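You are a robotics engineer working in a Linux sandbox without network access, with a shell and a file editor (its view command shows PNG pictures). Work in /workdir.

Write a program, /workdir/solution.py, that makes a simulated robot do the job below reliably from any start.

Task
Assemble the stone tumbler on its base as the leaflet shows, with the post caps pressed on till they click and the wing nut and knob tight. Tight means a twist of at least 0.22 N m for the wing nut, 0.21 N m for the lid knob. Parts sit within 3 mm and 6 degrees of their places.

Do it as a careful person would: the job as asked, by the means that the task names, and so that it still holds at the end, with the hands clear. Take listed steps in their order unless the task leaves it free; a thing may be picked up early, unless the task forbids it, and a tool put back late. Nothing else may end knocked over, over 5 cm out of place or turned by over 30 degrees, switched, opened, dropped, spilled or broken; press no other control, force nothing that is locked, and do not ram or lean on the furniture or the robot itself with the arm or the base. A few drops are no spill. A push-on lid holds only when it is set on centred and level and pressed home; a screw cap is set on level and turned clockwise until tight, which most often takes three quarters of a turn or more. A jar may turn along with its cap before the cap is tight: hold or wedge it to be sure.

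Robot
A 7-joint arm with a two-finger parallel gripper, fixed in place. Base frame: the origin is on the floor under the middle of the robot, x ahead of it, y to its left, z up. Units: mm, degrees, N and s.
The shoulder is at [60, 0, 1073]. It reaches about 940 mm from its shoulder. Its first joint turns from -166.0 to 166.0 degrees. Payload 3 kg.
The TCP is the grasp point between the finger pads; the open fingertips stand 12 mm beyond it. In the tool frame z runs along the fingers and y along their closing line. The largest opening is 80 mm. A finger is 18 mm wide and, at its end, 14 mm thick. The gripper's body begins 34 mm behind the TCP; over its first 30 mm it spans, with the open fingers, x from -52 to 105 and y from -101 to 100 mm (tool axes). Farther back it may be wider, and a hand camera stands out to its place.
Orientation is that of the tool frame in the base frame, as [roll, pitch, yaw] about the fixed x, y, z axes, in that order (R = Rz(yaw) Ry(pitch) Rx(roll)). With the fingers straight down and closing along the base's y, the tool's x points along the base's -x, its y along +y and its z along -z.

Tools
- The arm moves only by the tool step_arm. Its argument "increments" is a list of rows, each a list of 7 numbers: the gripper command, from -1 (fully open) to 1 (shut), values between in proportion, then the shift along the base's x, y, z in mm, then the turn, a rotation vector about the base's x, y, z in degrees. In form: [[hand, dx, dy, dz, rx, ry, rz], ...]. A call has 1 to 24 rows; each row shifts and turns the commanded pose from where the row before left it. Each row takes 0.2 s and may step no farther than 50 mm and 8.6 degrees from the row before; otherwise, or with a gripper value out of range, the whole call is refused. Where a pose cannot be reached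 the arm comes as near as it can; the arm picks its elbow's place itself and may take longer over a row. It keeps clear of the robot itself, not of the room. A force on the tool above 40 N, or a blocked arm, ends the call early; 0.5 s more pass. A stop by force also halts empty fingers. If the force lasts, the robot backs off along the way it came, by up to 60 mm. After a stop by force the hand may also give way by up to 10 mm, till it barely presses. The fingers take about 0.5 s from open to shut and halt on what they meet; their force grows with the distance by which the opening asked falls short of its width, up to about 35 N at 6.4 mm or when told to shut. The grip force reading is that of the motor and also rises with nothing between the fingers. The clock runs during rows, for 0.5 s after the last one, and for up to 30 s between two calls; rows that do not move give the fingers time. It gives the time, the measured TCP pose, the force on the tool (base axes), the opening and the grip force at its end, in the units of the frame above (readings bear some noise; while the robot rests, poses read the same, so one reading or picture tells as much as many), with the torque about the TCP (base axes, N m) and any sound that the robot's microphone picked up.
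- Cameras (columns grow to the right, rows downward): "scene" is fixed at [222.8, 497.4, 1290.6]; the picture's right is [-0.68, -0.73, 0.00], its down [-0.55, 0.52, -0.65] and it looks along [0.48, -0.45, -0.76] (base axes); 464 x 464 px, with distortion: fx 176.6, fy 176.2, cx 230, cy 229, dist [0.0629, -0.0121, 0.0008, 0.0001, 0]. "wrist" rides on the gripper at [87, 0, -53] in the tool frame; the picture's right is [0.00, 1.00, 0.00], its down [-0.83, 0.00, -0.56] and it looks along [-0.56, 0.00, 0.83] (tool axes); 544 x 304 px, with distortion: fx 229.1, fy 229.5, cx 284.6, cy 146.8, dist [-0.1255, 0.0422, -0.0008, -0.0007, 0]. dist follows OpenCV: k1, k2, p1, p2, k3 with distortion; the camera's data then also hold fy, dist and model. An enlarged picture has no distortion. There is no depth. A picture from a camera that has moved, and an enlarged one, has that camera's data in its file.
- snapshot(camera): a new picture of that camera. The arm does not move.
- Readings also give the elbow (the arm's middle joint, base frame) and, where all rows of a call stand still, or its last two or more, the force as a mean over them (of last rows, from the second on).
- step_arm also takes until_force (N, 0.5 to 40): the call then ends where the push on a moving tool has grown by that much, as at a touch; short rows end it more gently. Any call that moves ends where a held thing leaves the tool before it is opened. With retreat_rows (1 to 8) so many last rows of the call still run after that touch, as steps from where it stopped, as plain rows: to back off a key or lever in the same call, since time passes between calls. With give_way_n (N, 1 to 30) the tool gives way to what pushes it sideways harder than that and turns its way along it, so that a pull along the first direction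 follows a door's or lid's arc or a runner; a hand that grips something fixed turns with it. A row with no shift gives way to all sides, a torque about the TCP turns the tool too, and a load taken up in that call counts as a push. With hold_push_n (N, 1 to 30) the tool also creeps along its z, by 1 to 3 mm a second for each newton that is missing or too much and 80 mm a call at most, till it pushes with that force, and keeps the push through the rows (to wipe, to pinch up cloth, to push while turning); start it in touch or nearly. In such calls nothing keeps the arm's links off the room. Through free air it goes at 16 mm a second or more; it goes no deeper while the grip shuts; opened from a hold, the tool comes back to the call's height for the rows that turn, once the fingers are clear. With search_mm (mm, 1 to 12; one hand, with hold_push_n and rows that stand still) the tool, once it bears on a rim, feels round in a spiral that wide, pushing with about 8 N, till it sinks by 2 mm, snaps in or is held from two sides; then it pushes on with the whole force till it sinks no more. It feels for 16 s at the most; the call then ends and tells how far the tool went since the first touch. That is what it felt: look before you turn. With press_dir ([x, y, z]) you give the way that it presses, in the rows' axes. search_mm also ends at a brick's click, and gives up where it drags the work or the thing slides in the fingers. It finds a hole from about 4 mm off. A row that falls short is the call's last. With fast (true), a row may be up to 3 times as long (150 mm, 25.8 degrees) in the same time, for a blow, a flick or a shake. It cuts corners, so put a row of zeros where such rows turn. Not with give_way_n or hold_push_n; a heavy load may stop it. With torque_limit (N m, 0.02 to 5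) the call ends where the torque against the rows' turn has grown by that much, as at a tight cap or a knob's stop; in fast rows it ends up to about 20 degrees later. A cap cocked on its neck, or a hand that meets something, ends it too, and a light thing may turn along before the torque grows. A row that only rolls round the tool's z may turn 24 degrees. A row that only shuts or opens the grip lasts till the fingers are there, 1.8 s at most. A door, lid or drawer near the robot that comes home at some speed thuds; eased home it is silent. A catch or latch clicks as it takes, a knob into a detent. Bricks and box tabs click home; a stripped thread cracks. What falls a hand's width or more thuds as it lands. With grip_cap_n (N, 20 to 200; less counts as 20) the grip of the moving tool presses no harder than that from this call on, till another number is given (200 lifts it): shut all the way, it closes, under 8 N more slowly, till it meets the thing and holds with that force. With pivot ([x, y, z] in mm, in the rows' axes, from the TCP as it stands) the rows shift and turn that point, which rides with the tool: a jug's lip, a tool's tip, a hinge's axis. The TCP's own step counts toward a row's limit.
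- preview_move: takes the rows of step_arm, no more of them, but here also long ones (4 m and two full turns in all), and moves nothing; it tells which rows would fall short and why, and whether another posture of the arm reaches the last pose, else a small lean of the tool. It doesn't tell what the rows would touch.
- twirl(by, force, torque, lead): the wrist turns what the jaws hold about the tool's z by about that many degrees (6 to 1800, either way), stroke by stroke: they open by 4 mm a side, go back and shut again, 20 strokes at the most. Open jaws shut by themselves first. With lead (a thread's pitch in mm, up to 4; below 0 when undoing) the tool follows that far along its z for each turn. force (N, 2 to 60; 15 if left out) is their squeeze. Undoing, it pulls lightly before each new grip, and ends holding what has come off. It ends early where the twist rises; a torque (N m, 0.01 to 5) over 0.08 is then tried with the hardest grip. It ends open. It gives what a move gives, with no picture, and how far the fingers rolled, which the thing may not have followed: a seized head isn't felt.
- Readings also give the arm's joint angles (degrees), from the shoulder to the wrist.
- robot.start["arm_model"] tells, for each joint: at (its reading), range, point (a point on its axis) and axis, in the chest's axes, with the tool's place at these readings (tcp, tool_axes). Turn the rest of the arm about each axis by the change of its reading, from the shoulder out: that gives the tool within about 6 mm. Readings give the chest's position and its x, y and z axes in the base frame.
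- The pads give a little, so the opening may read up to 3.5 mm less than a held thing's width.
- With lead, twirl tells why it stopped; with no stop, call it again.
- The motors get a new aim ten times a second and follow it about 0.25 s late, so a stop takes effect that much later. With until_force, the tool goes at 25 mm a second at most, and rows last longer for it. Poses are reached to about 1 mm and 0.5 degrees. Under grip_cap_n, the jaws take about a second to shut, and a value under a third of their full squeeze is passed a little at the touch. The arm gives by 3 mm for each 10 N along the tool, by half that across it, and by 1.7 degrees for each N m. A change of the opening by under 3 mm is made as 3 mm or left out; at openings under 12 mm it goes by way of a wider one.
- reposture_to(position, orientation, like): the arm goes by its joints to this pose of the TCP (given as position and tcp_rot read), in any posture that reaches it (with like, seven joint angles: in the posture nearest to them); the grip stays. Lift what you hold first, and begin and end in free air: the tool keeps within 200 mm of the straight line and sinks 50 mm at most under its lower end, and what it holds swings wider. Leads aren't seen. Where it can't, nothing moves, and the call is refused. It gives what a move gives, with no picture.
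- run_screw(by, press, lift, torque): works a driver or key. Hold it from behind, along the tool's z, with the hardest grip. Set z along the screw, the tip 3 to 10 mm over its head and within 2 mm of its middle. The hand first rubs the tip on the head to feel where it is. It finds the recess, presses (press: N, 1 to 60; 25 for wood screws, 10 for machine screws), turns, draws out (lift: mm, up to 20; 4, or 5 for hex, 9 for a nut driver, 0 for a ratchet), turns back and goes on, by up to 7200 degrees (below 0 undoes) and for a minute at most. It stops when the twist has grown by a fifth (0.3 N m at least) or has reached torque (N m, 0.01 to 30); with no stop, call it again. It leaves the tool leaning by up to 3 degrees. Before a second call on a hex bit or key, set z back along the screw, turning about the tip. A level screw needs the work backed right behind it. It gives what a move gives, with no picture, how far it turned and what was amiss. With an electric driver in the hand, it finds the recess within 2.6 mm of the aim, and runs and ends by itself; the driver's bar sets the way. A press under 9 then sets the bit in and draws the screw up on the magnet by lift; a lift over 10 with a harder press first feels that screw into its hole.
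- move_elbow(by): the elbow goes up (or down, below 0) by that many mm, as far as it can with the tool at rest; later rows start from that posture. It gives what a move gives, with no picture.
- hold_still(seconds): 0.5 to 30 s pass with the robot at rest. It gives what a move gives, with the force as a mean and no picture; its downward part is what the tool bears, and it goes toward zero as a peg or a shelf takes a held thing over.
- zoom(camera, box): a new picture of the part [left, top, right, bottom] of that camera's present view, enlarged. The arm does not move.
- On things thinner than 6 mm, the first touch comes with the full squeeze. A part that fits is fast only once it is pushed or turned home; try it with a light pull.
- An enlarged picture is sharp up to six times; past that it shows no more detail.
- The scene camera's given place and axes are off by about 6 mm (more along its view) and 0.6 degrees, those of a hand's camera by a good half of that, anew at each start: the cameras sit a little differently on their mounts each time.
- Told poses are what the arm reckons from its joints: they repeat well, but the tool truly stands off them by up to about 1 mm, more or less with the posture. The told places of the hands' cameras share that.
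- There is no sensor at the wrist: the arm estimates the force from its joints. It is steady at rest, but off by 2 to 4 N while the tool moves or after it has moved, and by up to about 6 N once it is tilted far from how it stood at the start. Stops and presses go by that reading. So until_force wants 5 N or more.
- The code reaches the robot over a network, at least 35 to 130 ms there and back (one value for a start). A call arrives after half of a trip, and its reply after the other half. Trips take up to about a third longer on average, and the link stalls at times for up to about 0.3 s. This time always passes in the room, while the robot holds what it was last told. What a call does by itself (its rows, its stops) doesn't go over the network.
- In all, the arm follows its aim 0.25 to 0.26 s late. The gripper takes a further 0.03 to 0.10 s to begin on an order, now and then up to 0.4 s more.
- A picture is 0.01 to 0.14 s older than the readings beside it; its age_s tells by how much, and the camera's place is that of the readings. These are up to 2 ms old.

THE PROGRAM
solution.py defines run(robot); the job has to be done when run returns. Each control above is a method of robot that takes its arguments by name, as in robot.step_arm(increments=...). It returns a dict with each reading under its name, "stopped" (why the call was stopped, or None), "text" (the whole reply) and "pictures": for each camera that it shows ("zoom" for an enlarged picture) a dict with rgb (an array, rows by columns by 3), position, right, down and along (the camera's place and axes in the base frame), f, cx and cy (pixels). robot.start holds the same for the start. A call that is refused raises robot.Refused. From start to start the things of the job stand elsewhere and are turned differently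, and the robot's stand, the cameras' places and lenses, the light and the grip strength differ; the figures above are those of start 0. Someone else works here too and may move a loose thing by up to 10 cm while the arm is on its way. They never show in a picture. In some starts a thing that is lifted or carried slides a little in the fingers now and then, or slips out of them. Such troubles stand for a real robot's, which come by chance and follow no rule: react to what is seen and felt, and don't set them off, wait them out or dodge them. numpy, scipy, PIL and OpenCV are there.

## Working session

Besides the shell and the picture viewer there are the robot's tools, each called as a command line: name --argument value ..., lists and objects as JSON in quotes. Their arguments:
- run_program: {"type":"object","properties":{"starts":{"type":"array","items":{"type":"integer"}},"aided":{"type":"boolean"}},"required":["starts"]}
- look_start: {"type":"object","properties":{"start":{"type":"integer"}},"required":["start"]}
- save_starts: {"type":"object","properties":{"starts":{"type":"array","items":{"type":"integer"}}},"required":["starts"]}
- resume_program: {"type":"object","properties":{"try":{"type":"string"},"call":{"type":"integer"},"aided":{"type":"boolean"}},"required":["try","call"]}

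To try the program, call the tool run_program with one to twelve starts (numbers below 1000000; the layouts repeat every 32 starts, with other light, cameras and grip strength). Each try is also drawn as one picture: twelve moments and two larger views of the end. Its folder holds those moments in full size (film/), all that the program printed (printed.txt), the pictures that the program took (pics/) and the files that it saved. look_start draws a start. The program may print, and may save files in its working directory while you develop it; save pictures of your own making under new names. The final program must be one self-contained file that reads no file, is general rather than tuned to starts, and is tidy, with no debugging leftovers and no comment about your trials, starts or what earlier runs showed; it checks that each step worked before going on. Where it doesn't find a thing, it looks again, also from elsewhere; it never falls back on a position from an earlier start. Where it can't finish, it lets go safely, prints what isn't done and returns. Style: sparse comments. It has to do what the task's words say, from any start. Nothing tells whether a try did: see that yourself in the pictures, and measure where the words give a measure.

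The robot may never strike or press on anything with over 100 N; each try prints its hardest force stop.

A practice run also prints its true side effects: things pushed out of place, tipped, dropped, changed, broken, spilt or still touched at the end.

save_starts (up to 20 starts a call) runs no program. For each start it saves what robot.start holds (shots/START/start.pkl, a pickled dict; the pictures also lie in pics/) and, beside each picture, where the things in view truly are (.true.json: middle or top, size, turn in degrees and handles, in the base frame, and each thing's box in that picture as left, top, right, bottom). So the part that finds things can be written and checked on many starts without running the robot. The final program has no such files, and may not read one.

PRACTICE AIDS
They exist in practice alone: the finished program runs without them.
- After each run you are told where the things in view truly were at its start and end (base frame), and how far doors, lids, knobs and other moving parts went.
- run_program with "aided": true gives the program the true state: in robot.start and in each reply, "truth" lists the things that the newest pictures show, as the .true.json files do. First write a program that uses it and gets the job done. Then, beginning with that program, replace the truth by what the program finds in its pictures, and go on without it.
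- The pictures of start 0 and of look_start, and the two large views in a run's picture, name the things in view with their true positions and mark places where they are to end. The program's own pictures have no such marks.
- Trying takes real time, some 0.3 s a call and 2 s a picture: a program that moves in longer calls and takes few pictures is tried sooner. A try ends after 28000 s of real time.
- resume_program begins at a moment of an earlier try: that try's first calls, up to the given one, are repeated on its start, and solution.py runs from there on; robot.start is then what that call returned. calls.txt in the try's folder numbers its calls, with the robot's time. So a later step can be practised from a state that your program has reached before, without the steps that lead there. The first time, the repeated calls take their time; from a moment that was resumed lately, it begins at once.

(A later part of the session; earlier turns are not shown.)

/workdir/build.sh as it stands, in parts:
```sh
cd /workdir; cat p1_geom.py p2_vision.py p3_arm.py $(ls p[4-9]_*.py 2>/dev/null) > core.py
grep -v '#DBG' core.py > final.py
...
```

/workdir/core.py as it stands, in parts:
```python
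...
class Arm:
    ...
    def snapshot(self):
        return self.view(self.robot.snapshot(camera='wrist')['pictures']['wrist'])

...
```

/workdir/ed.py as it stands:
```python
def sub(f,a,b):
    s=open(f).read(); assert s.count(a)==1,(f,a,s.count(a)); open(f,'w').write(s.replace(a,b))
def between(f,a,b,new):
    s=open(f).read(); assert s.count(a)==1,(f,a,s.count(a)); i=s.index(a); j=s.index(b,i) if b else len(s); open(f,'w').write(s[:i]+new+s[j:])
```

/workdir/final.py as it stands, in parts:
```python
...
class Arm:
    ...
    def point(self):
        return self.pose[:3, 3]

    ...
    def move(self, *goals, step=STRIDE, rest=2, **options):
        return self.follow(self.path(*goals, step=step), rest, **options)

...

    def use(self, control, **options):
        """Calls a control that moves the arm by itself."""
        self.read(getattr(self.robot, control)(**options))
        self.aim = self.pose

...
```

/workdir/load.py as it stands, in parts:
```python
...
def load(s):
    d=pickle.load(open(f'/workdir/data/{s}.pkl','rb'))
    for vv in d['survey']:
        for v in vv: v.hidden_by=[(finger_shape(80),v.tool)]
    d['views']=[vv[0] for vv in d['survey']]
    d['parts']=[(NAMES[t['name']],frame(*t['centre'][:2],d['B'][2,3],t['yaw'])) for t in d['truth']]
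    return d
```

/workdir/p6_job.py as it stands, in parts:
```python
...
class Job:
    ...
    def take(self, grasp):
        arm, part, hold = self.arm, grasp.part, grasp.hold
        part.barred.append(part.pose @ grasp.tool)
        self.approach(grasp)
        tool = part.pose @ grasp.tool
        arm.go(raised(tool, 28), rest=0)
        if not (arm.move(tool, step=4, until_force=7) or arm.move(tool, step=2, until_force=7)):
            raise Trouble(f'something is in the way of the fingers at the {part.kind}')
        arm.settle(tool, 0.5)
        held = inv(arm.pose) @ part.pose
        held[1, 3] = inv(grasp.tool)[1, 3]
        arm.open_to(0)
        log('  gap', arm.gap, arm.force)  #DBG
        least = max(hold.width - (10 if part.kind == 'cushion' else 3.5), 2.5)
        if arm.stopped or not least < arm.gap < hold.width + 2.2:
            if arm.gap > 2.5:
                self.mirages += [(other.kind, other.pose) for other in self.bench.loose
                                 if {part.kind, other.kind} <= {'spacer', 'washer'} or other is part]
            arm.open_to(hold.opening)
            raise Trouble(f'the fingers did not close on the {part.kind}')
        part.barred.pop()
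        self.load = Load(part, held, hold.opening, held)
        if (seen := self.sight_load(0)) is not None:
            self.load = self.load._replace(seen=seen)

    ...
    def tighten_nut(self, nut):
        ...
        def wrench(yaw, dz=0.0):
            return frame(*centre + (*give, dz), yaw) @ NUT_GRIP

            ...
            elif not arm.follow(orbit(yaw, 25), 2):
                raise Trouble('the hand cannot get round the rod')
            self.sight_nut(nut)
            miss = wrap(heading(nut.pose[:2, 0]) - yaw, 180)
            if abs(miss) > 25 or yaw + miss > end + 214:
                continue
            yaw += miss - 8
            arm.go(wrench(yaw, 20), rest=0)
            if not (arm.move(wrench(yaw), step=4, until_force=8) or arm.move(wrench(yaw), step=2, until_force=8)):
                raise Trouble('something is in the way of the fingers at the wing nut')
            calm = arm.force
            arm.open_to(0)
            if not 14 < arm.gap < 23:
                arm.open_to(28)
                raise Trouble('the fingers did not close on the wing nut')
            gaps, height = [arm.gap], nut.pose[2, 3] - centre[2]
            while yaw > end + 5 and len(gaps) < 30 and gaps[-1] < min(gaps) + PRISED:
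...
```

View /workdir/runs/058_start39/film.png

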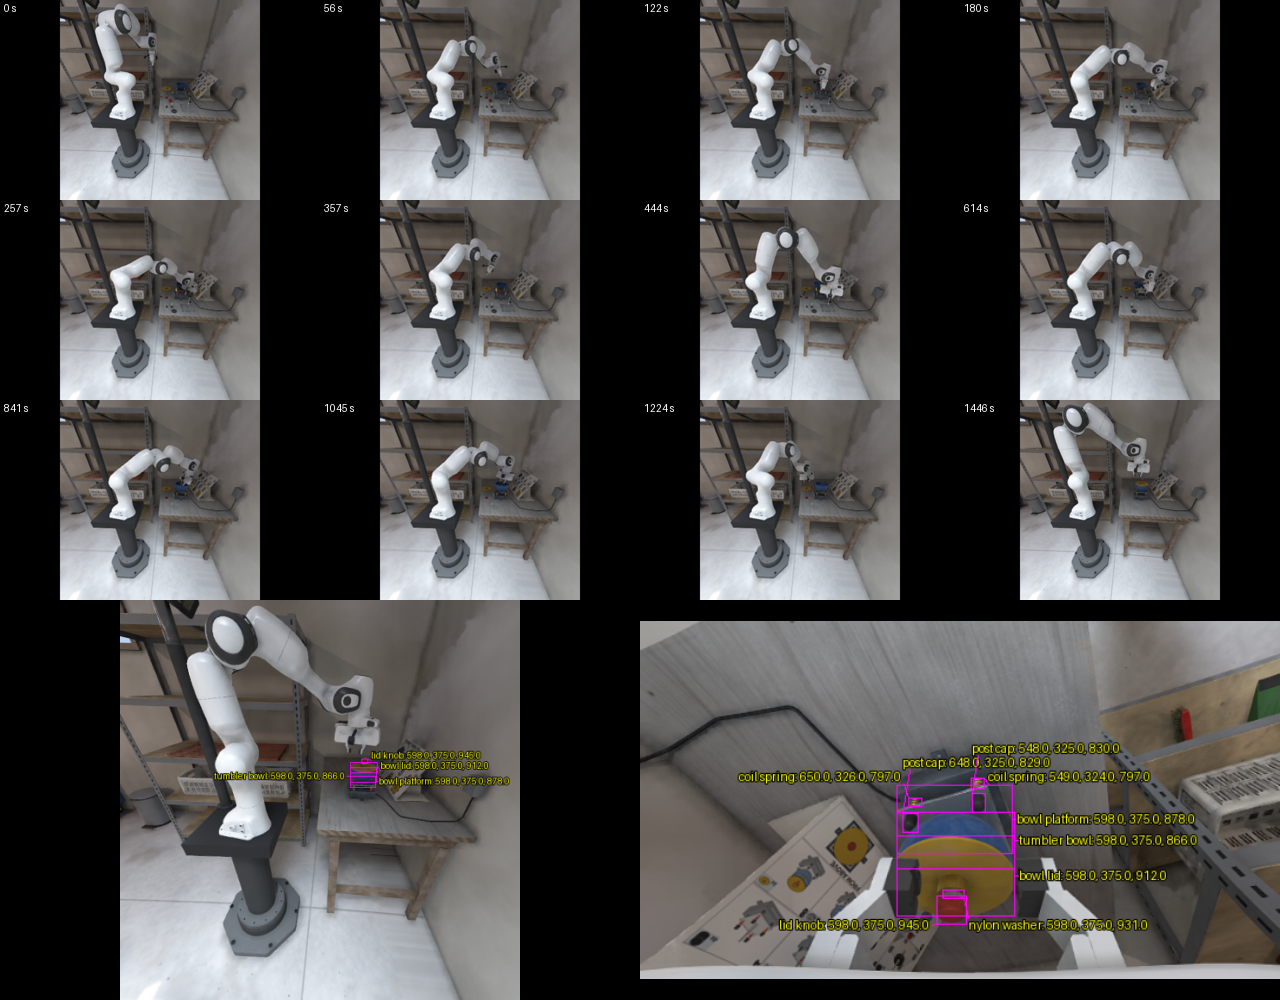

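```bash
cd /workdir; d=runs/058_start39; grep -n -B8 -A6 "touch 17.79" $d/log.txt | cut -c1-200; awk '{ for(i=1;i<=NF;i++) if ($i+0>=318 && $i+0<=335) {print; break} }' $d/calls.txt | head -0; grep -n "" $d/calls.txt | sed -n 1,3p; python3 - <<'E'
import pickle
T=pickle.load(open('/workdir/runs/058_start39/trace.pkl','rb'))
for t in T:
    if 314<t[2]<330: print(t)
E
```

```text
541-   # 118 [([486.0, 187.0, 735.0], 0)]
542-  crossing [-0.24  0.  ]
543-  gap 22.70 [ 0.13  1.07 -0.83]
544-  held [-0.   -0.06  0.96 -0.   -0.    0.  ] 0.83 0.62
545-   # 119 [([487.0, 186.0, 735.0], 0)]
546-  held [-0.   -0.02 -0.05  0.    0.    0.  ] 0.55 0.51
547-   # 120 [([599.0, 375.0, 972.0], 1)]
548-  slid 0.05
549:  touch 17.79 [1.1 0.  0.5]
550-  put washer@[0 0] lift 0.00 at [-0.04 -0.09 -0.71 -0.48 -0.15  0.3 ] [-1.19  0.42  4.07]
551-  seated [ 0. -2.  1.  0.  0. -0.] 0.83
552-   # 121 [([599.0, 374.0, 931.0], 0)]
553-GRASP knob 0.27 tilt 0.00 knob@[0 0] 1290.30
554-  rod [ 0.28 -0.14] 0.40 0.38
555-   # 122 
1:1 1.4 s zoom
2:2 2.0 s zoom
3:3 2.6 s zoom
(163, 'step_arm', 317.8, [31.5, 60.8, 5.5, 59.1, 12.7, 47.1, -53.9], [720.6, 494.3, 859.9])
(164, 'step_arm', 319.3, [31.5, 68.2, 6.1, 55.1, 12.4, 43.8, -54.8], [720.4, 494.5, 795.9])
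(166, 'step_arm', 320.7, [31.5, 71.2, 6.3, 52.9, 12.2, 43.0, -55.1], [720.1, 494.7, 773.9])
(167, 'step_arm', 322.9, [31.8, 74.8, 6.3, 49.7, 11.9, 42.3, -55.1], [720.6, 495.4, 751.1])
(168, 'step_arm', 324.5, [31.6, 75.3, 6.5, 49.6, 12.0, 41.7, -55.2], [720.3, 494.3, 745.7])
(169, 'step_arm', 326.7, [30.6, 57.5, 6.8, 60.7, 11.1, 48.3, -52.5], [720.0, 494.7, 891.6])
```

```bash
cd /workdir; python3 - <<'E'
from ed import *
sub('p3_arm.py',"    def use(self, control","""    def creep(self, goal, force):
        \"\"\"Goes slowly down to the goal; False if something holds the hand up twice.\"\"\"
        return any(self.move(goal, step=step, until_force=force) or self.point[2] < goal[2, 3] + 1 for step in (4, 2))

    def use(self, control""")
sub('p6_job.py',"if not (arm.move(tool, step=4, until_force=7) or arm.move(tool, step=2, until_force=7)):","if not arm.creep(tool, 7):")
sub('p6_job.py',"if not (arm.move(wrench(yaw), step=4, until_force=8) or arm.move(wrench(yaw), step=2, until_force=8)):","if not arm.creep(wrench(yaw), 8):")
E
sh build.sh; awk 'length>120' final.py; grep -n "log(\|keep(\|DBG" final.py; python3 -m pyflakes final.py 2>&1 | head; cp final.py solution.py; mkdir -p vers; cp final.py vers/v1.py; python3 -c "import solution"
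```

```text
351:        r, g, b = cv2.split(np.log(cv2.GaussianBlur(self.rgb.astype(np.float32), (0, 0), 0.8) + 8))
python3.13: No module named pyflakes
```

run_program --starts '[16]'

```text
start 16: the program ran to its end; ended at 1410 s after 730 calls; force stops 1, the hardest at 40 N; side effects: none; picture: runs/059_start16/film.png
truly, at the start (base frame, mm): drive coupling middle [537.0, 93.0, 746.0], turned -10.0 degrees; coil spring middle [445.0, 67.0, 747.0], turned -93.0 degrees; coil spring middle [490.0, 117.0, 747.0], turned -172.0 degrees; coil spring middle [430.0, 431.0, 747.0], turned 75.0 degrees; coil spring middle [495.0, 432.0, 747.0], turned 139.0 degrees; bowl platform middle [654.0, 101.0, 794.0], turned -92.0 degrees; bowl cushion middle [471.0, 1.0, 735.0], turned -97.0 degrees; tumbler bowl middle [677.0, 577.0, 767.0], turned -125.0 degrees; steel spacer middle [374.0, 111.0, 735.0], turned -62.0 degrees; bowl lid middle [453.0, 624.0, 744.0], turned 54.0 degrees; nylon washer middle [409.0, 17.0, 735.0], turned -66.0 degrees; post cap middle [484.0, 213.0, 740.0], turned -32.0 degrees; post cap middle [762.0, 368.0, 740.0], turned -80.0 degrees; post cap middle [685.0, 227.0, 740.0], turned 128.0 degrees; post cap middle [545.0, 452.0, 740.0], turned 129.0 degrees; wing nut middle [464.0, 349.0, 739.0], turned -64.0 degrees
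truly, at the end (base frame, mm): coil spring middle [549.0, 274.0, 797.0], turned -172.0 degrees; coil spring middle [649.0, 274.0, 797.0], turned 138.0 degrees; bowl platform middle [598.0, 325.0, 878.0], turned -89.0 degrees; tumbler bowl middle [598.0, 325.0, 866.0], turned -128.0 degrees; bowl lid middle [598.0, 325.0, 912.0], turned 56.0 degrees; nylon washer middle [598.0, 325.0, 931.0], turned 7.0 degrees; post cap middle [548.0, 275.0, 829.0], turned -179.0 degrees; post cap middle [548.0, 375.0, 830.0], turned -151.0 degrees; post cap middle [648.0, 275.0, 829.0], turned -131.0 degrees; lid knob middle [598.0, 325.0, 945.0], turned -108.0 degrees
Setback: the fingers did not close on the spring.
The tumbler is assembled.
```

```bash
cd /workdir; d=runs/059_start16; grep -n -v "s step_arm$\|s zoom$\|s snapshot$" $d/calls.txt | head -30; cat $d/printed.txt; ls $d/pics | wc -l
```

```text
154:154 303.2 s reposture_to
155:155 304.6 s reposture_to
312:312 577.9 s reposture_to
313:313 579.3 s reposture_to
725:725 1358.4 s twirl
726:726 1403.9 s twirl
Setback: the fingers did not close on the spring.
The tumbler is assembled.
302
```

View /workdir/runs/059_start16/film.png

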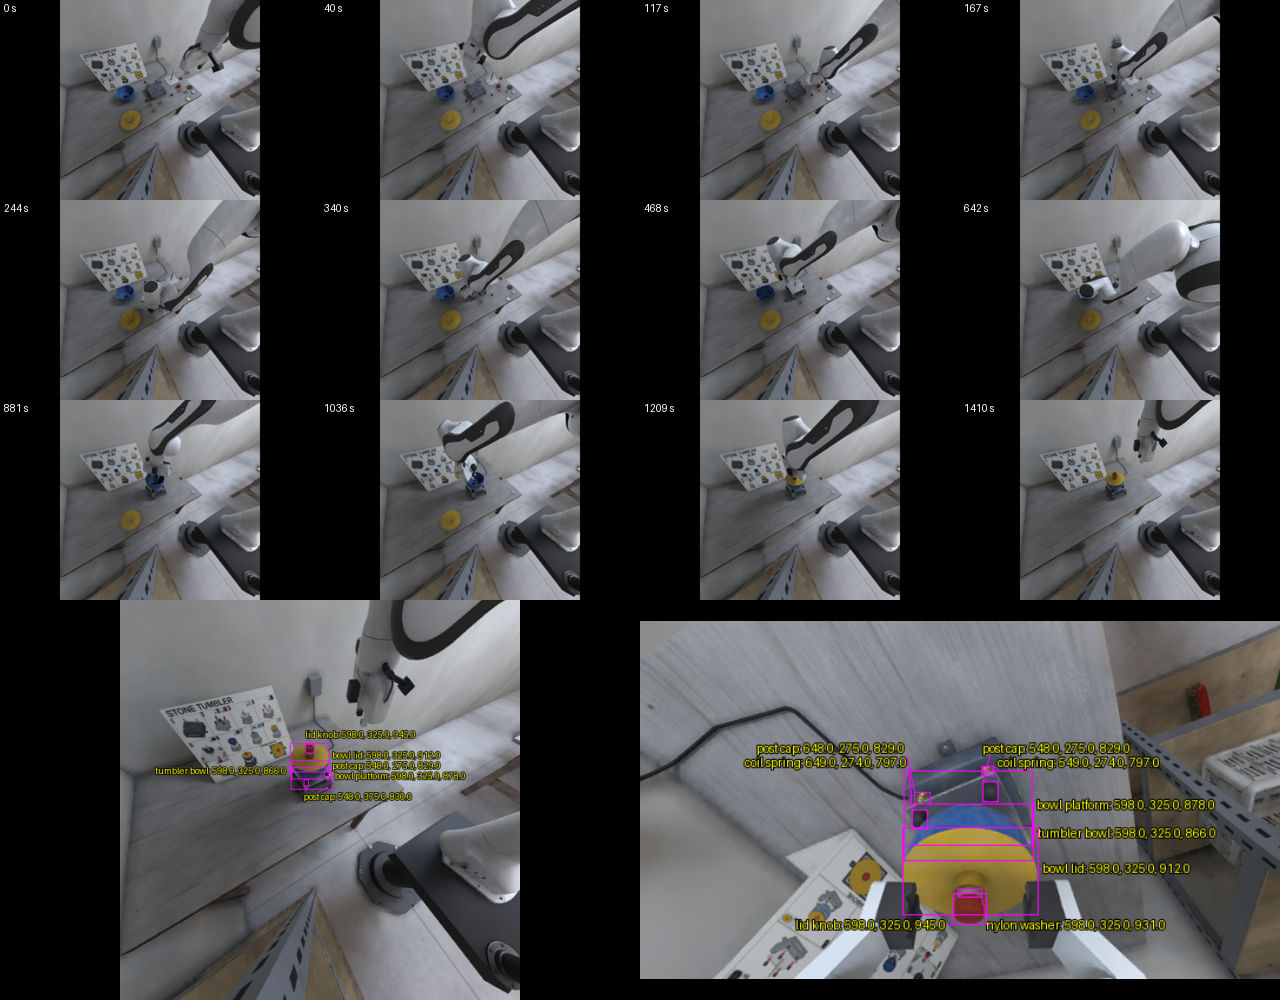

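```bash
cd /workdir; d=runs/059_start16; grep snapshot $d/calls.txt | tr '\n' ';'; echo; sed -n 100,128p $d/calls.txt | tr '\n' ';'; ls $d/pics | grep png | sed -n 30,62p | tr '\n' ' '; cat mont.py
```

```text
7 12.8 s snapshot;26 57.8 s snapshot;28 60.4 s snapshot;30 63.4 s snapshot;32 66.4 s snapshot;35 73.6 s snapshot;37 76.5 s snapshot;39 79.5 s snapshot;41 82.3 s snapshot;93 200.4 s snapshot;95 203.0 s snapshot;97 206.0 s snapshot;99 208.9 s snapshot;102 216.0 s snapshot;104 219.0 s snapshot;106 222.0 s snapshot;108 224.8 s snapshot;
100 214.4 s step_arm;101 215.8 s step_arm;102 216.0 s snapshot;103 218.9 s step_arm;104 219.0 s snapshot;105 221.9 s step_arm;106 222.0 s snapshot;107 224.7 s step_arm;108 224.8 s snapshot;109 230.9 s step_arm;110 231.0 s zoom;111 235.8 s step_arm;112 235.9 s zoom;113 237.1 s step_arm;114 239.6 s step_arm;115 240.6 s step_arm;116 241.7 s step_arm;117 242.7 s step_arm;118 244.1 s step_arm;119 244.2 s zoom;120 248.5 s step_arm;121 248.7 s zoom;122 250.4 s step_arm;123 251.5 s step_arm;124 252.5 s step_arm;125 253.5 s step_arm;126 258.9 s step_arm;127 260.4 s step_arm;128 262.2 s step_arm;082_zoom.png 084_zoom.png 095_zoom.png 099_zoom.png 101_zoom.png 114_wrist.png 116_wrist.png 118_wrist.png 120_wrist.png 124_wrist.png 126_wrist.png 128_wrist.png 130_wrist.png 133_zoom.png 135_zoom.png 143_zoom.png 145_zoom.png 155_zoom.png 158_zoom.png 161_zoom.png 166_zoom.png 168_zoom.png 178_zoom.png 185_zoom.png 187_zoom.png 195_zoom.png 197_zoom.png 207_zoom.png 210_zoom.png 213_zoom.png 218_zoom.png 221_zoom.png 228_zoom.png import sys, numpy as np
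from PIL import Image, ImageDraw
def mont(files, cols=3, w=600, out='/workdir/v.png', gam=True):
    ims=[]
    for f in files:
        im=Image.open(f).convert('RGB') if isinstance(f,str) else Image.fromarray(f)
        if gam:
            a=np.asarray(im).astype(float)/255
            a=(a/max(np.percentile(a,99.5),0.05)).clip(0,1)**0.8
            im=Image.fromarray((a*255).astype('uint8'))
        im=im.resize((w,int(w*im.height/im.width)),Image.LANCZOS)
        if isinstance(f,str): ImageDraw.Draw(im).text((4,4),f.split('/')[-1],fill=(255,0,0))
        ims.append(im)
    rows=[ims[i:i+cols] for i in range(0,len(ims),cols)]
    H=sum(max(i.height for i in r) for r in rows)
    W=Image.new('RGB',(w*min(cols,len(ims)),H)); y=0
    for r in rows:
        for k,i in enumerate(r): W.paste(i,(k*w,y))
        y+=max(i.height for i in r)
    W.save(out)
if __name__=='__main__':
    mont(sys.argv[3:],int(sys.argv[1]),int(sys.argv[2]))
```

```bash
cd /workdir; d=runs/059_start16; sed -n 76,93p $d/calls.txt | tr '\n' ';'; cd $d/pics; python3 /workdir/mont.py 3 600 082_zoom.png 084_zoom.png 095_zoom.png 099_zoom.png 101_zoom.png 114_wrist.png 133_zoom.png 135_zoom.png 143_zoom.png; cat 101_zoom.json
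```

```text
76 171.7 s step_arm;77 171.8 s zoom;78 173.4 s step_arm;79 177.5 s step_arm;80 177.7 s zoom;81 182.5 s step_arm;82 182.7 s zoom;83 184.0 s step_arm;84 186.5 s step_arm;85 187.5 s step_arm;86 188.5 s step_arm;87 189.6 s step_arm;88 190.5 s step_arm;89 191.9 s step_arm;90 194.1 s step_arm;91 195.0 s step_arm;92 200.3 s step_arm;93 200.4 s snapshot;{"position": [431.4, 342.2, 862.9], "right": [-1.0, -0.0007, -0.005], "down": [-0.0034, 0.8258, 0.5639], "along": [0.0037, 0.5639, -0.8258], "f": 701.2, "cx": 279.3, "cy": 107.0, "age_s": 0.095}
```

View /workdir/v.png

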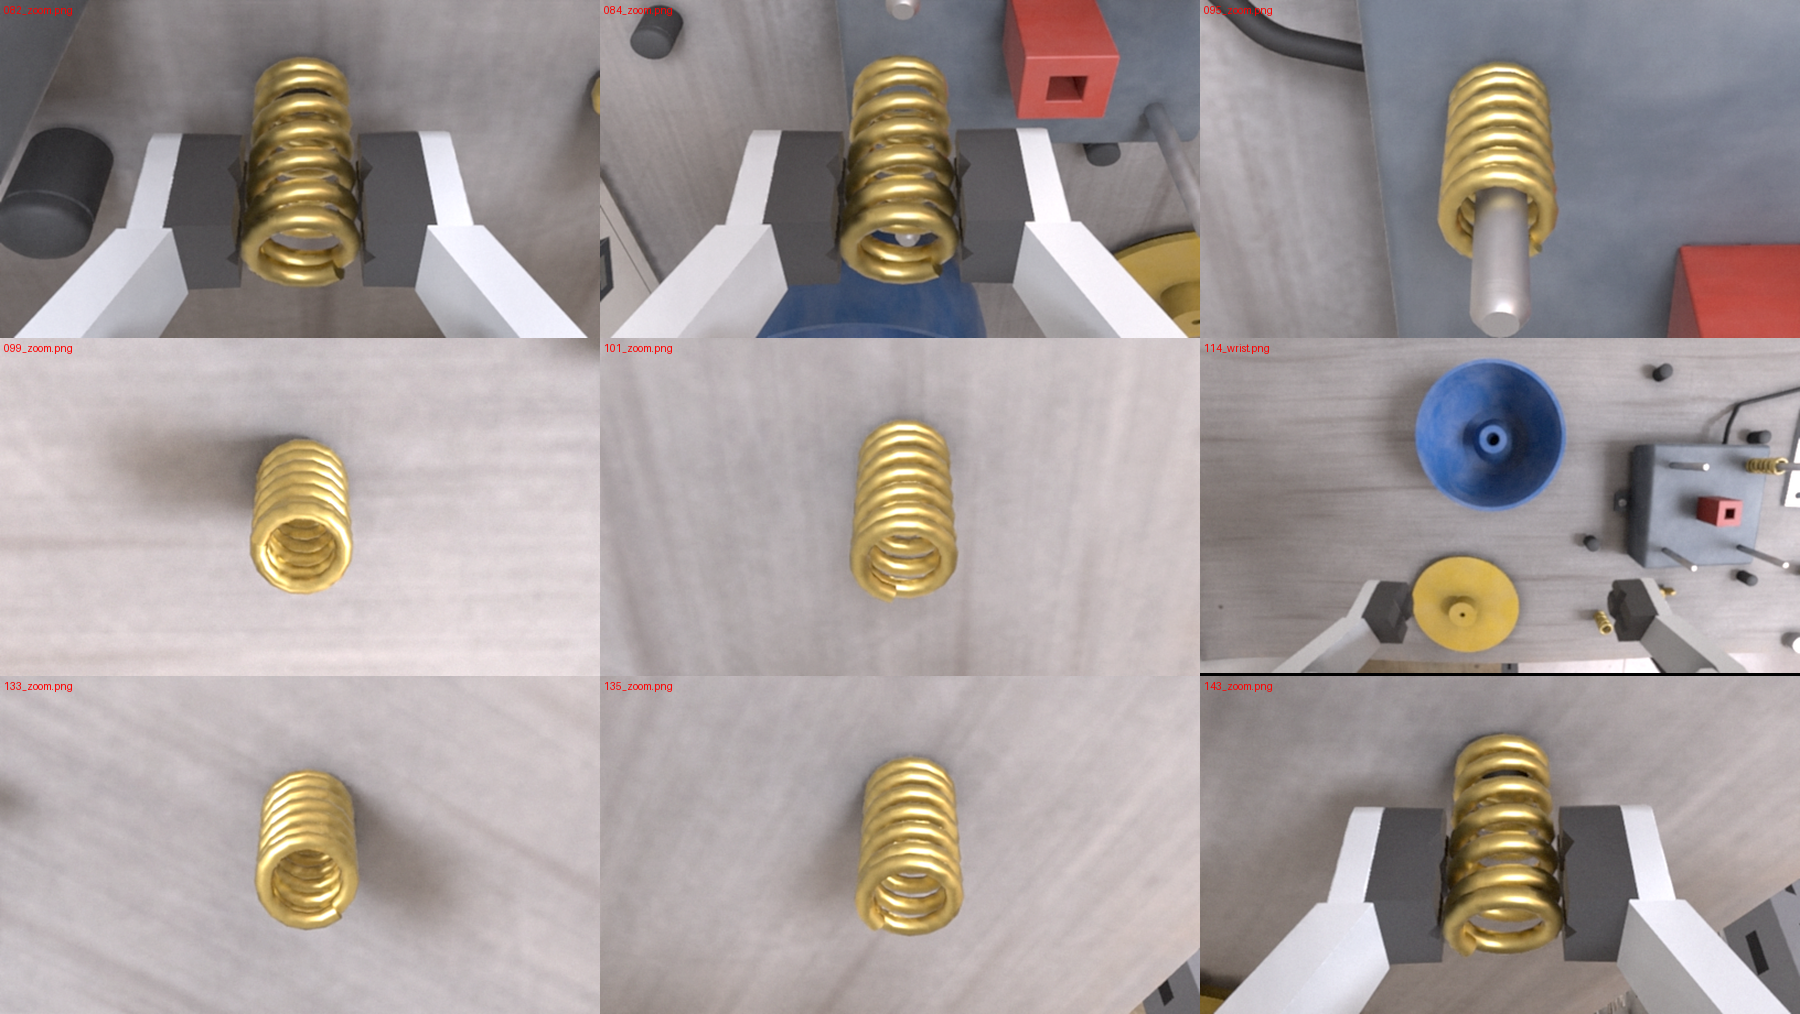

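```bash
cd /workdir; cat > solution.py <<'E'
def run(robot):
    print({k:v for k,v in robot.start.items() if k not in ('pictures','arm_model','truth')})
    robot.snapshot(camera='wrist')
E
```

```text
(no output)
```

resume_program --try "runs/059_start16" --call 89 --aided true

```text
start 16: the program ran to its end; ended at 192 s after 1 calls; force stops 1, the hardest at 40 N; side effects: none; picture: runs/060_start16/film.png
truly, at the start (base frame, mm): drive coupling middle [537.0, 93.0, 746.0], turned -10.0 degrees; coil spring middle [445.0, 67.0, 747.0], turned -93.0 degrees; coil spring middle [490.0, 117.0, 747.0], turned -172.0 degrees; coil spring middle [430.0, 431.0, 747.0], turned 75.0 degrees; coil spring middle [495.0, 432.0, 747.0], turned 139.0 degrees; bowl platform middle [654.0, 101.0, 794.0], turned -92.0 degrees; bowl cushion middle [471.0, 1.0, 735.0], turned -97.0 degrees; tumbler bowl middle [677.0, 577.0, 767.0], turned -125.0 degrees; steel spacer middle [374.0, 111.0, 735.0], turned -62.0 degrees; bowl lid middle [453.0, 624.0, 744.0], turned 54.0 degrees; nylon washer middle [409.0, 17.0, 735.0], turned -66.0 degrees; post cap middle [484.0, 213.0, 740.0], turned -32.0 degrees; post cap middle [762.0, 368.0, 740.0], turned -80.0 degrees; post cap middle [685.0, 227.0, 740.0], turned 128.0 degrees; post cap middle [545.0, 452.0, 740.0], turned 129.0 degrees; wing nut middle [464.0, 349.0, 739.0], turned -64.0 degrees
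truly, at the end (base frame, mm): coil spring middle [490.0, 117.0, 747.0], turned -172.0 degrees; coil spring middle [430.0, 432.0, 747.0], turned 74.0 degrees; bowl platform middle [654.0, 101.0, 794.0], turned -92.0 degrees; tumbler bowl middle [677.0, 577.0, 767.0], turned -125.0 degrees; bowl lid middle [453.0, 624.0, 744.0], turned 54.0 degrees; post cap middle [762.0, 368.0, 740.0], turned -80.0 degrees; post cap middle [545.0, 452.0, 740.0], turned 129.0 degrees; wing nut middle [464.0, 349.0, 739.0], turned -64.0 degrees; lid knob middle [618.0, -3.0, 739.0], turned -78.0 degrees
{'stopped': None, 'text': "t: 191.9\nposition: [429.9, 430.3, 758.6]\ntcp_rot: [179.8, 0.1, -90.2]\nft_force: [-0.3, -0.5, -0.3]\nmean force: [-0.33, -0.53, -0.24]\nmoment: [0.13, -0.01, -0.03]\nfinger_gap: 27.0\ngripper_force: 0.1\njoint angles: [23.8, 38.6, 23.1, 119.5, -31.3, 27.8, -19.3]\nelbow: [281.9, 133.0, 1272.0]\njoints allow a turn about the tool's z of: [200.0, -210.0]\nchest position: [-0.1, -0.0, 1073.1]\nchest axes: [[1.0, 0.0, 0.0], [0.0, 1.0, 0.0], [0.0, 0.0, 1.0]]\nstops so far: 1, the hardest at 40 N", 't': 191.9, 'position': [429.9, 430.3, 758.6], 'tcp_rot': [179.8, 0.1, -90.2], 'ft_force': [-0.3, -0.5, -0.3], 'mean force': [-0.33, -0.53, -0.24], 'moment': [0.13, -0.01, -0.03], 'finger_gap': 27.0, 'gripper_force': 0.1, 'joint angles': [23.8, 38.6, 23.1, 119.5, -31.3, 27.8, -19.3], 'elbow': [281.9, 133.0, 1272.0], "joints allow a turn about the tool's z of": [200.0, -210.0], 'chest position': [-0.1, -0.0, 1073.1], 'chest axes': [[1.0, 0.0, 0.0], [0.0, 1.0, 0.0], [0.0, 0.0, 1.0]], 'stops so far': '1, the hardest at 40 N'}
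```

resume_program --try "runs/059_start16" --call 88 --aided true

```text
start 16: the program ran to its end; ended at 191 s after 1 calls; force stops 1, the hardest at 40 N; side effects: tu spring2 is still touched; picture: runs/061_start16/film.png
truly, at the start (base frame, mm): drive coupling middle [537.0, 93.0, 746.0], turned -10.0 degrees; coil spring middle [445.0, 67.0, 747.0], turned -93.0 degrees; coil spring middle [490.0, 117.0, 747.0], turned -172.0 degrees; coil spring middle [430.0, 431.0, 747.0], turned 75.0 degrees; coil spring middle [495.0, 432.0, 747.0], turned 139.0 degrees; bowl platform middle [654.0, 101.0, 794.0], turned -92.0 degrees; bowl cushion middle [471.0, 1.0, 735.0], turned -97.0 degrees; tumbler bowl middle [677.0, 577.0, 767.0], turned -125.0 degrees; steel spacer middle [374.0, 111.0, 735.0], turned -62.0 degrees; bowl lid middle [453.0, 624.0, 744.0], turned 54.0 degrees; nylon washer middle [409.0, 17.0, 735.0], turned -66.0 degrees; post cap middle [484.0, 213.0, 740.0], turned -32.0 degrees; post cap middle [762.0, 368.0, 740.0], turned -80.0 degrees; post cap middle [685.0, 227.0, 740.0], turned 128.0 degrees; post cap middle [545.0, 452.0, 740.0], turned 129.0 degrees; wing nut middle [464.0, 349.0, 739.0], turned -64.0 degrees
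truly, at the end (base frame, mm): coil spring middle [490.0, 117.0, 747.0], turned -172.0 degrees; coil spring middle [430.0, 432.0, 747.0], turned 74.0 degrees; bowl platform middle [654.0, 101.0, 794.0], turned -92.0 degrees; tumbler bowl middle [677.0, 577.0, 767.0], turned -125.0 degrees; bowl lid middle [453.0, 624.0, 744.0], turned 54.0 degrees; post cap middle [762.0, 368.0, 740.0], turned -80.0 degrees; post cap middle [545.0, 452.0, 740.0], turned 129.0 degrees; wing nut middle [464.0, 349.0, 739.0], turned -64.0 degrees; lid knob middle [618.0, -3.0, 739.0], turned -78.0 degrees
{'stopped': 'stopped in row 1: the force on the tool passed its limit at 40 N (the readings are from after the stop); the commanded pose is now the measured one', 'text': "t: 190.5\nposition: [429.9, 430.3, 758.6]\ntcp_rot: [179.8, 0.1, -90.2]\nft_force: [-0.6, -0.3, 0.2]\nmean force: [-0.12, -1.51, 2.2]\nmoment: [0.14, -0.01, -0.03]\nfinger_gap: 18.0\ngripper_force: 25.2\njoint angles: [23.8, 38.6, 23.2, 119.5, -31.3, 27.8, -19.3]\nelbow: [281.9, 133.0, 1272.0]\njoints allow a turn about the tool's z of: [200.0, -210.0]\nchest position: [-0.1, -0.0, 1073.1]\nchest axes: [[1.0, 0.0, 0.0], [0.0, 1.0, 0.0], [0.0, 0.0, 1.0]]\nstops so far: 1, the hardest at 40 N\nstopped in row 1: the force on the tool passed its limit at 40 N (the readings are from after the stop); the commanded pose is now the measured one", 't': 190.5, 'position': [429.9, 430.3, 758.6], 'tcp_rot': [179.8, 0.1, -90.2], 'ft_force': [-0.6, -0.3, 0.2], 'mean force': [-0.12, -1.51, 2.2], 'moment': [0.14, -0.01, -0.03], 'finger_gap': 18.0, 'gripper_force': 25.2, 'joint angles': [23.8, 38.6, 23.2, 119.5, -31.3, 27.8, -19.3], 'elbow': [281.9, 133.0, 1272.0], "joints allow a turn about the tool's z of": [200.0, -210.0], 'chest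 position': [-0.1, -0.0, 1073.1], 'chest axes': [[1.0, 0.0, 0.0], [0.0, 1.0, 0.0], [0.0, 0.0, 1.0]], 'stops so far': '1, the hardest at 40 N', 'stopped in row 1': 'the force on the tool passed its limit at 40 N (the readings are from after the stop); the commanded pose is now the measured one'}
```

```bash
cd /workdir; cp final.py solution.py
```

```text
(no output)
```

run_program --starts '[17,18]'

```text
start 17: the program ran to its end; ended at 1303 s after 689 calls; force stops 0; side effects: none; picture: runs/062_start17/film.png
truly, at the start (base frame, mm): drive coupling middle [703.0, 378.0, 746.0], turned 119.0 degrees; coil spring middle [543.0, 523.0, 747.0], turned -108.0 degrees; coil spring middle [363.0, 442.0, 747.0], turned 22.0 degrees; coil spring middle [416.0, 415.0, 747.0], turned -94.0 degrees; coil spring middle [533.0, 131.0, 747.0], turned -60.0 degrees; bowl platform middle [634.0, 96.0, 794.0], turned -94.0 degrees; bowl cushion middle [391.0, 206.0, 735.0], turned 163.0 degrees; tumbler bowl middle [623.0, 684.0, 767.0], turned -164.0 degrees; steel spacer middle [417.0, 116.0, 735.0], turned -80.0 degrees; bowl lid middle [419.0, 659.0, 744.0], turned -161.0 degrees; nylon washer middle [375.0, 326.0, 735.0], turned -145.0 degrees; post cap middle [422.0, 324.0, 740.0], turned -5.0 degrees; post cap middle [483.0, 249.0, 740.0], turned -128.0 degrees; post cap middle [474.0, 171.0, 740.0], turned 143.0 degrees; post cap middle [322.0, 145.0, 740.0], turned 27.0 degrees; wing nut middle [343.0, 59.0, 739.0], turned -174.0 degrees
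truly, at the end (base frame, mm): coil spring middle [499.0, 325.0, 797.0], turned -114.0 degrees; coil spring middle [599.0, 324.0, 797.0], turned -60.0 degrees; bowl platform middle [548.0, 375.0, 878.0], turned -89.0 degrees; tumbler bowl middle [548.0, 375.0, 866.0], turned -177.0 degrees; bowl lid middle [548.0, 376.0, 912.0], turned -158.0 degrees; nylon washer middle [549.0, 375.0, 931.0], turned -73.0 degrees; post cap middle [498.0, 325.0, 830.0], turned 45.0 degrees; post cap middle [598.0, 325.0, 830.0], turned -129.0 degrees; lid knob middle [548.0, 375.0, 945.0], turned 67.0 degrees
The tumbler is assembled.

start 18: the program ran to its end; ended at 87 s after 40 calls; force stops 0; side effects: none; picture: runs/062_start18/film.png
truly, at the start (base frame, mm): drive coupling middle [324.0, -461.0, 746.0], turned -5.0 degrees; coil spring middle [561.0, -380.0, 747.0], turned 169.0 degrees; coil spring middle [833.0, -425.0, 747.0], turned -163.0 degrees; coil spring middle [445.0, -378.0, 747.0], turned 28.0 degrees; coil spring middle [502.0, -385.0, 747.0], turned 17.0 degrees; bowl platform middle [581.0, -571.0, 794.0], turned 7.0 degrees; bowl cushion middle [776.0, -479.0, 735.0], turned -153.0 degrees; tumbler bowl middle [892.0, -271.0, 767.0], turned 141.0 degrees; steel spacer middle [386.0, -493.0, 735.0], turned 74.0 degrees; bowl lid middle [773.0, -97.0, 744.0], turned -136.0 degrees; nylon washer middle [381.0, -391.0, 735.0], turned 99.0 degrees; post cap middle [640.0, -195.0, 740.0], turned -32.0 degrees; post cap middle [743.0, -254.0, 740.0], turned -73.0 degrees; post cap middle [692.0, -503.0, 740.0], turned 95.0 degrees; post cap middle [472.0, -633.0, 740.0], turned 150.0 degrees; wing nut middle [565.0, -301.0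, 739.0], turned -145.0 degrees
truly, at the end (base frame, mm): drive coupling middle [324.0, -461.0, 746.0], turned -5.0 degrees; coil spring middle [561.0, -380.0, 747.0], turned 169.0 degrees; coil spring middle [833.0, -425.0, 747.0], turned -163.0 degrees; coil spring middle [445.0, -378.0, 747.0], turned 28.0 degrees; coil spring middle [502.0, -385.0, 747.0], turned 17.0 degrees; bowl platform middle [581.0, -571.0, 794.0], turned 7.0 degrees; bowl cushion middle [776.0, -479.0, 735.0], turned -153.0 degrees; tumbler bowl middle [892.0, -271.0, 767.0], turned 141.0 degrees; steel spacer middle [386.0, -493.0, 735.0], turned 74.0 degrees; bowl lid middle [773.0, -97.0, 744.0], turned -136.0 degrees; nylon washer middle [381.0, -391.0, 735.0], turned 99.0 degrees; post cap middle [640.0, -195.0, 740.0], turned -32.0 degrees; post cap middle [743.0, -254.0, 740.0], turned -73.0 degrees; post cap middle [692.0, -503.0, 740.0], turned 95.0 degrees; post cap middle [472.0, -633.0, 740.0], turned 150.0 degrees; wing nut middle [565.0, -301.0, 739.0], turned -145.0 degrees
Setback: the arm stopped on its way: out of reach, approached as far as the arm can.
Setback: the arm stopped on its way: out of reach, approached as far as the arm can.
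Setback: the arm stopped on its way: out of reach, approached as far as the arm can.
Setback: the arm stopped on its way: out of reach, approached as far as the arm can.
Setback: the arm stopped on its way: out of reach, approached as far as the arm can.
Setback: the arm stopped on its way: out of reach, approached as far as the arm can.
Setback: the arm stopped on its way: out of reach, approached as far as the arm can.
Setback: the arm stopped on its way: out of reach, approached as far as the arm can.
Not done: fit the spring; fit the spring; fit the spring; fit the spring; fit the coupling; fit the platform; fit the cap; fit the cap; fit the cap; fit the cap; fit the cushion; fit the bowl; fit the spacer; fit the nut; fit the lid; fit the washer; fit the knob.
```

```bash
cd /workdir
cat runs/062_start18/calls.txt | tr '\n' ';'; ls runs/062_start18/pics | grep png | tr '\n' ' '
```

```text
1 1.6 s zoom;2 2.6 s zoom;3 3.5 s zoom;4 7.9 s step_arm;5 11.5 s step_arm;6 12.8 s zoom;7 13.6 s zoom;8 14.2 s zoom;9 19.5 s step_arm;10 22.5 s step_arm;11 23.5 s zoom;12 24.3 s zoom;13 25.0 s zoom;14 30.3 s step_arm;15 33.4 s step_arm;16 34.6 s zoom;17 35.4 s zoom;18 36.0 s zoom;19 41.6 s step_arm;20 44.5 s step_arm;21 45.5 s zoom;22 46.2 s zoom;23 47.1 s zoom;24 52.4 s step_arm;25 55.4 s step_arm;26 56.5 s zoom;27 57.2 s zoom;28 57.8 s zoom;29 63.3 s step_arm;30 66.1 s step_arm;31 67.0 s zoom;32 67.7 s zoom;33 68.3 s zoom;34 73.5 s step_arm;35 76.6 s step_arm;36 77.7 s zoom;37 78.4 s zoom;38 78.9 s zoom;39 84.1 s step_arm;40 87.2 s step_arm;000_scene.png 000_wrist.png 001_zoom.png 002_zoom.png 003_zoom.png 007_zoom.png 008_zoom.png 010_zoom.png 014_zoom.png 015_zoom.png 016_zoom.png 021_zoom.png 022_zoom.png 024_zoom.png 028_zoom.png 029_zoom.png 030_zoom.png 035_zoom.png 036_zoom.png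 037_zoom.png 042_zoom.png 043_zoom.png 044_zoom.png 049_zoom.png 050_zoom.png 051_zoom.png 
```

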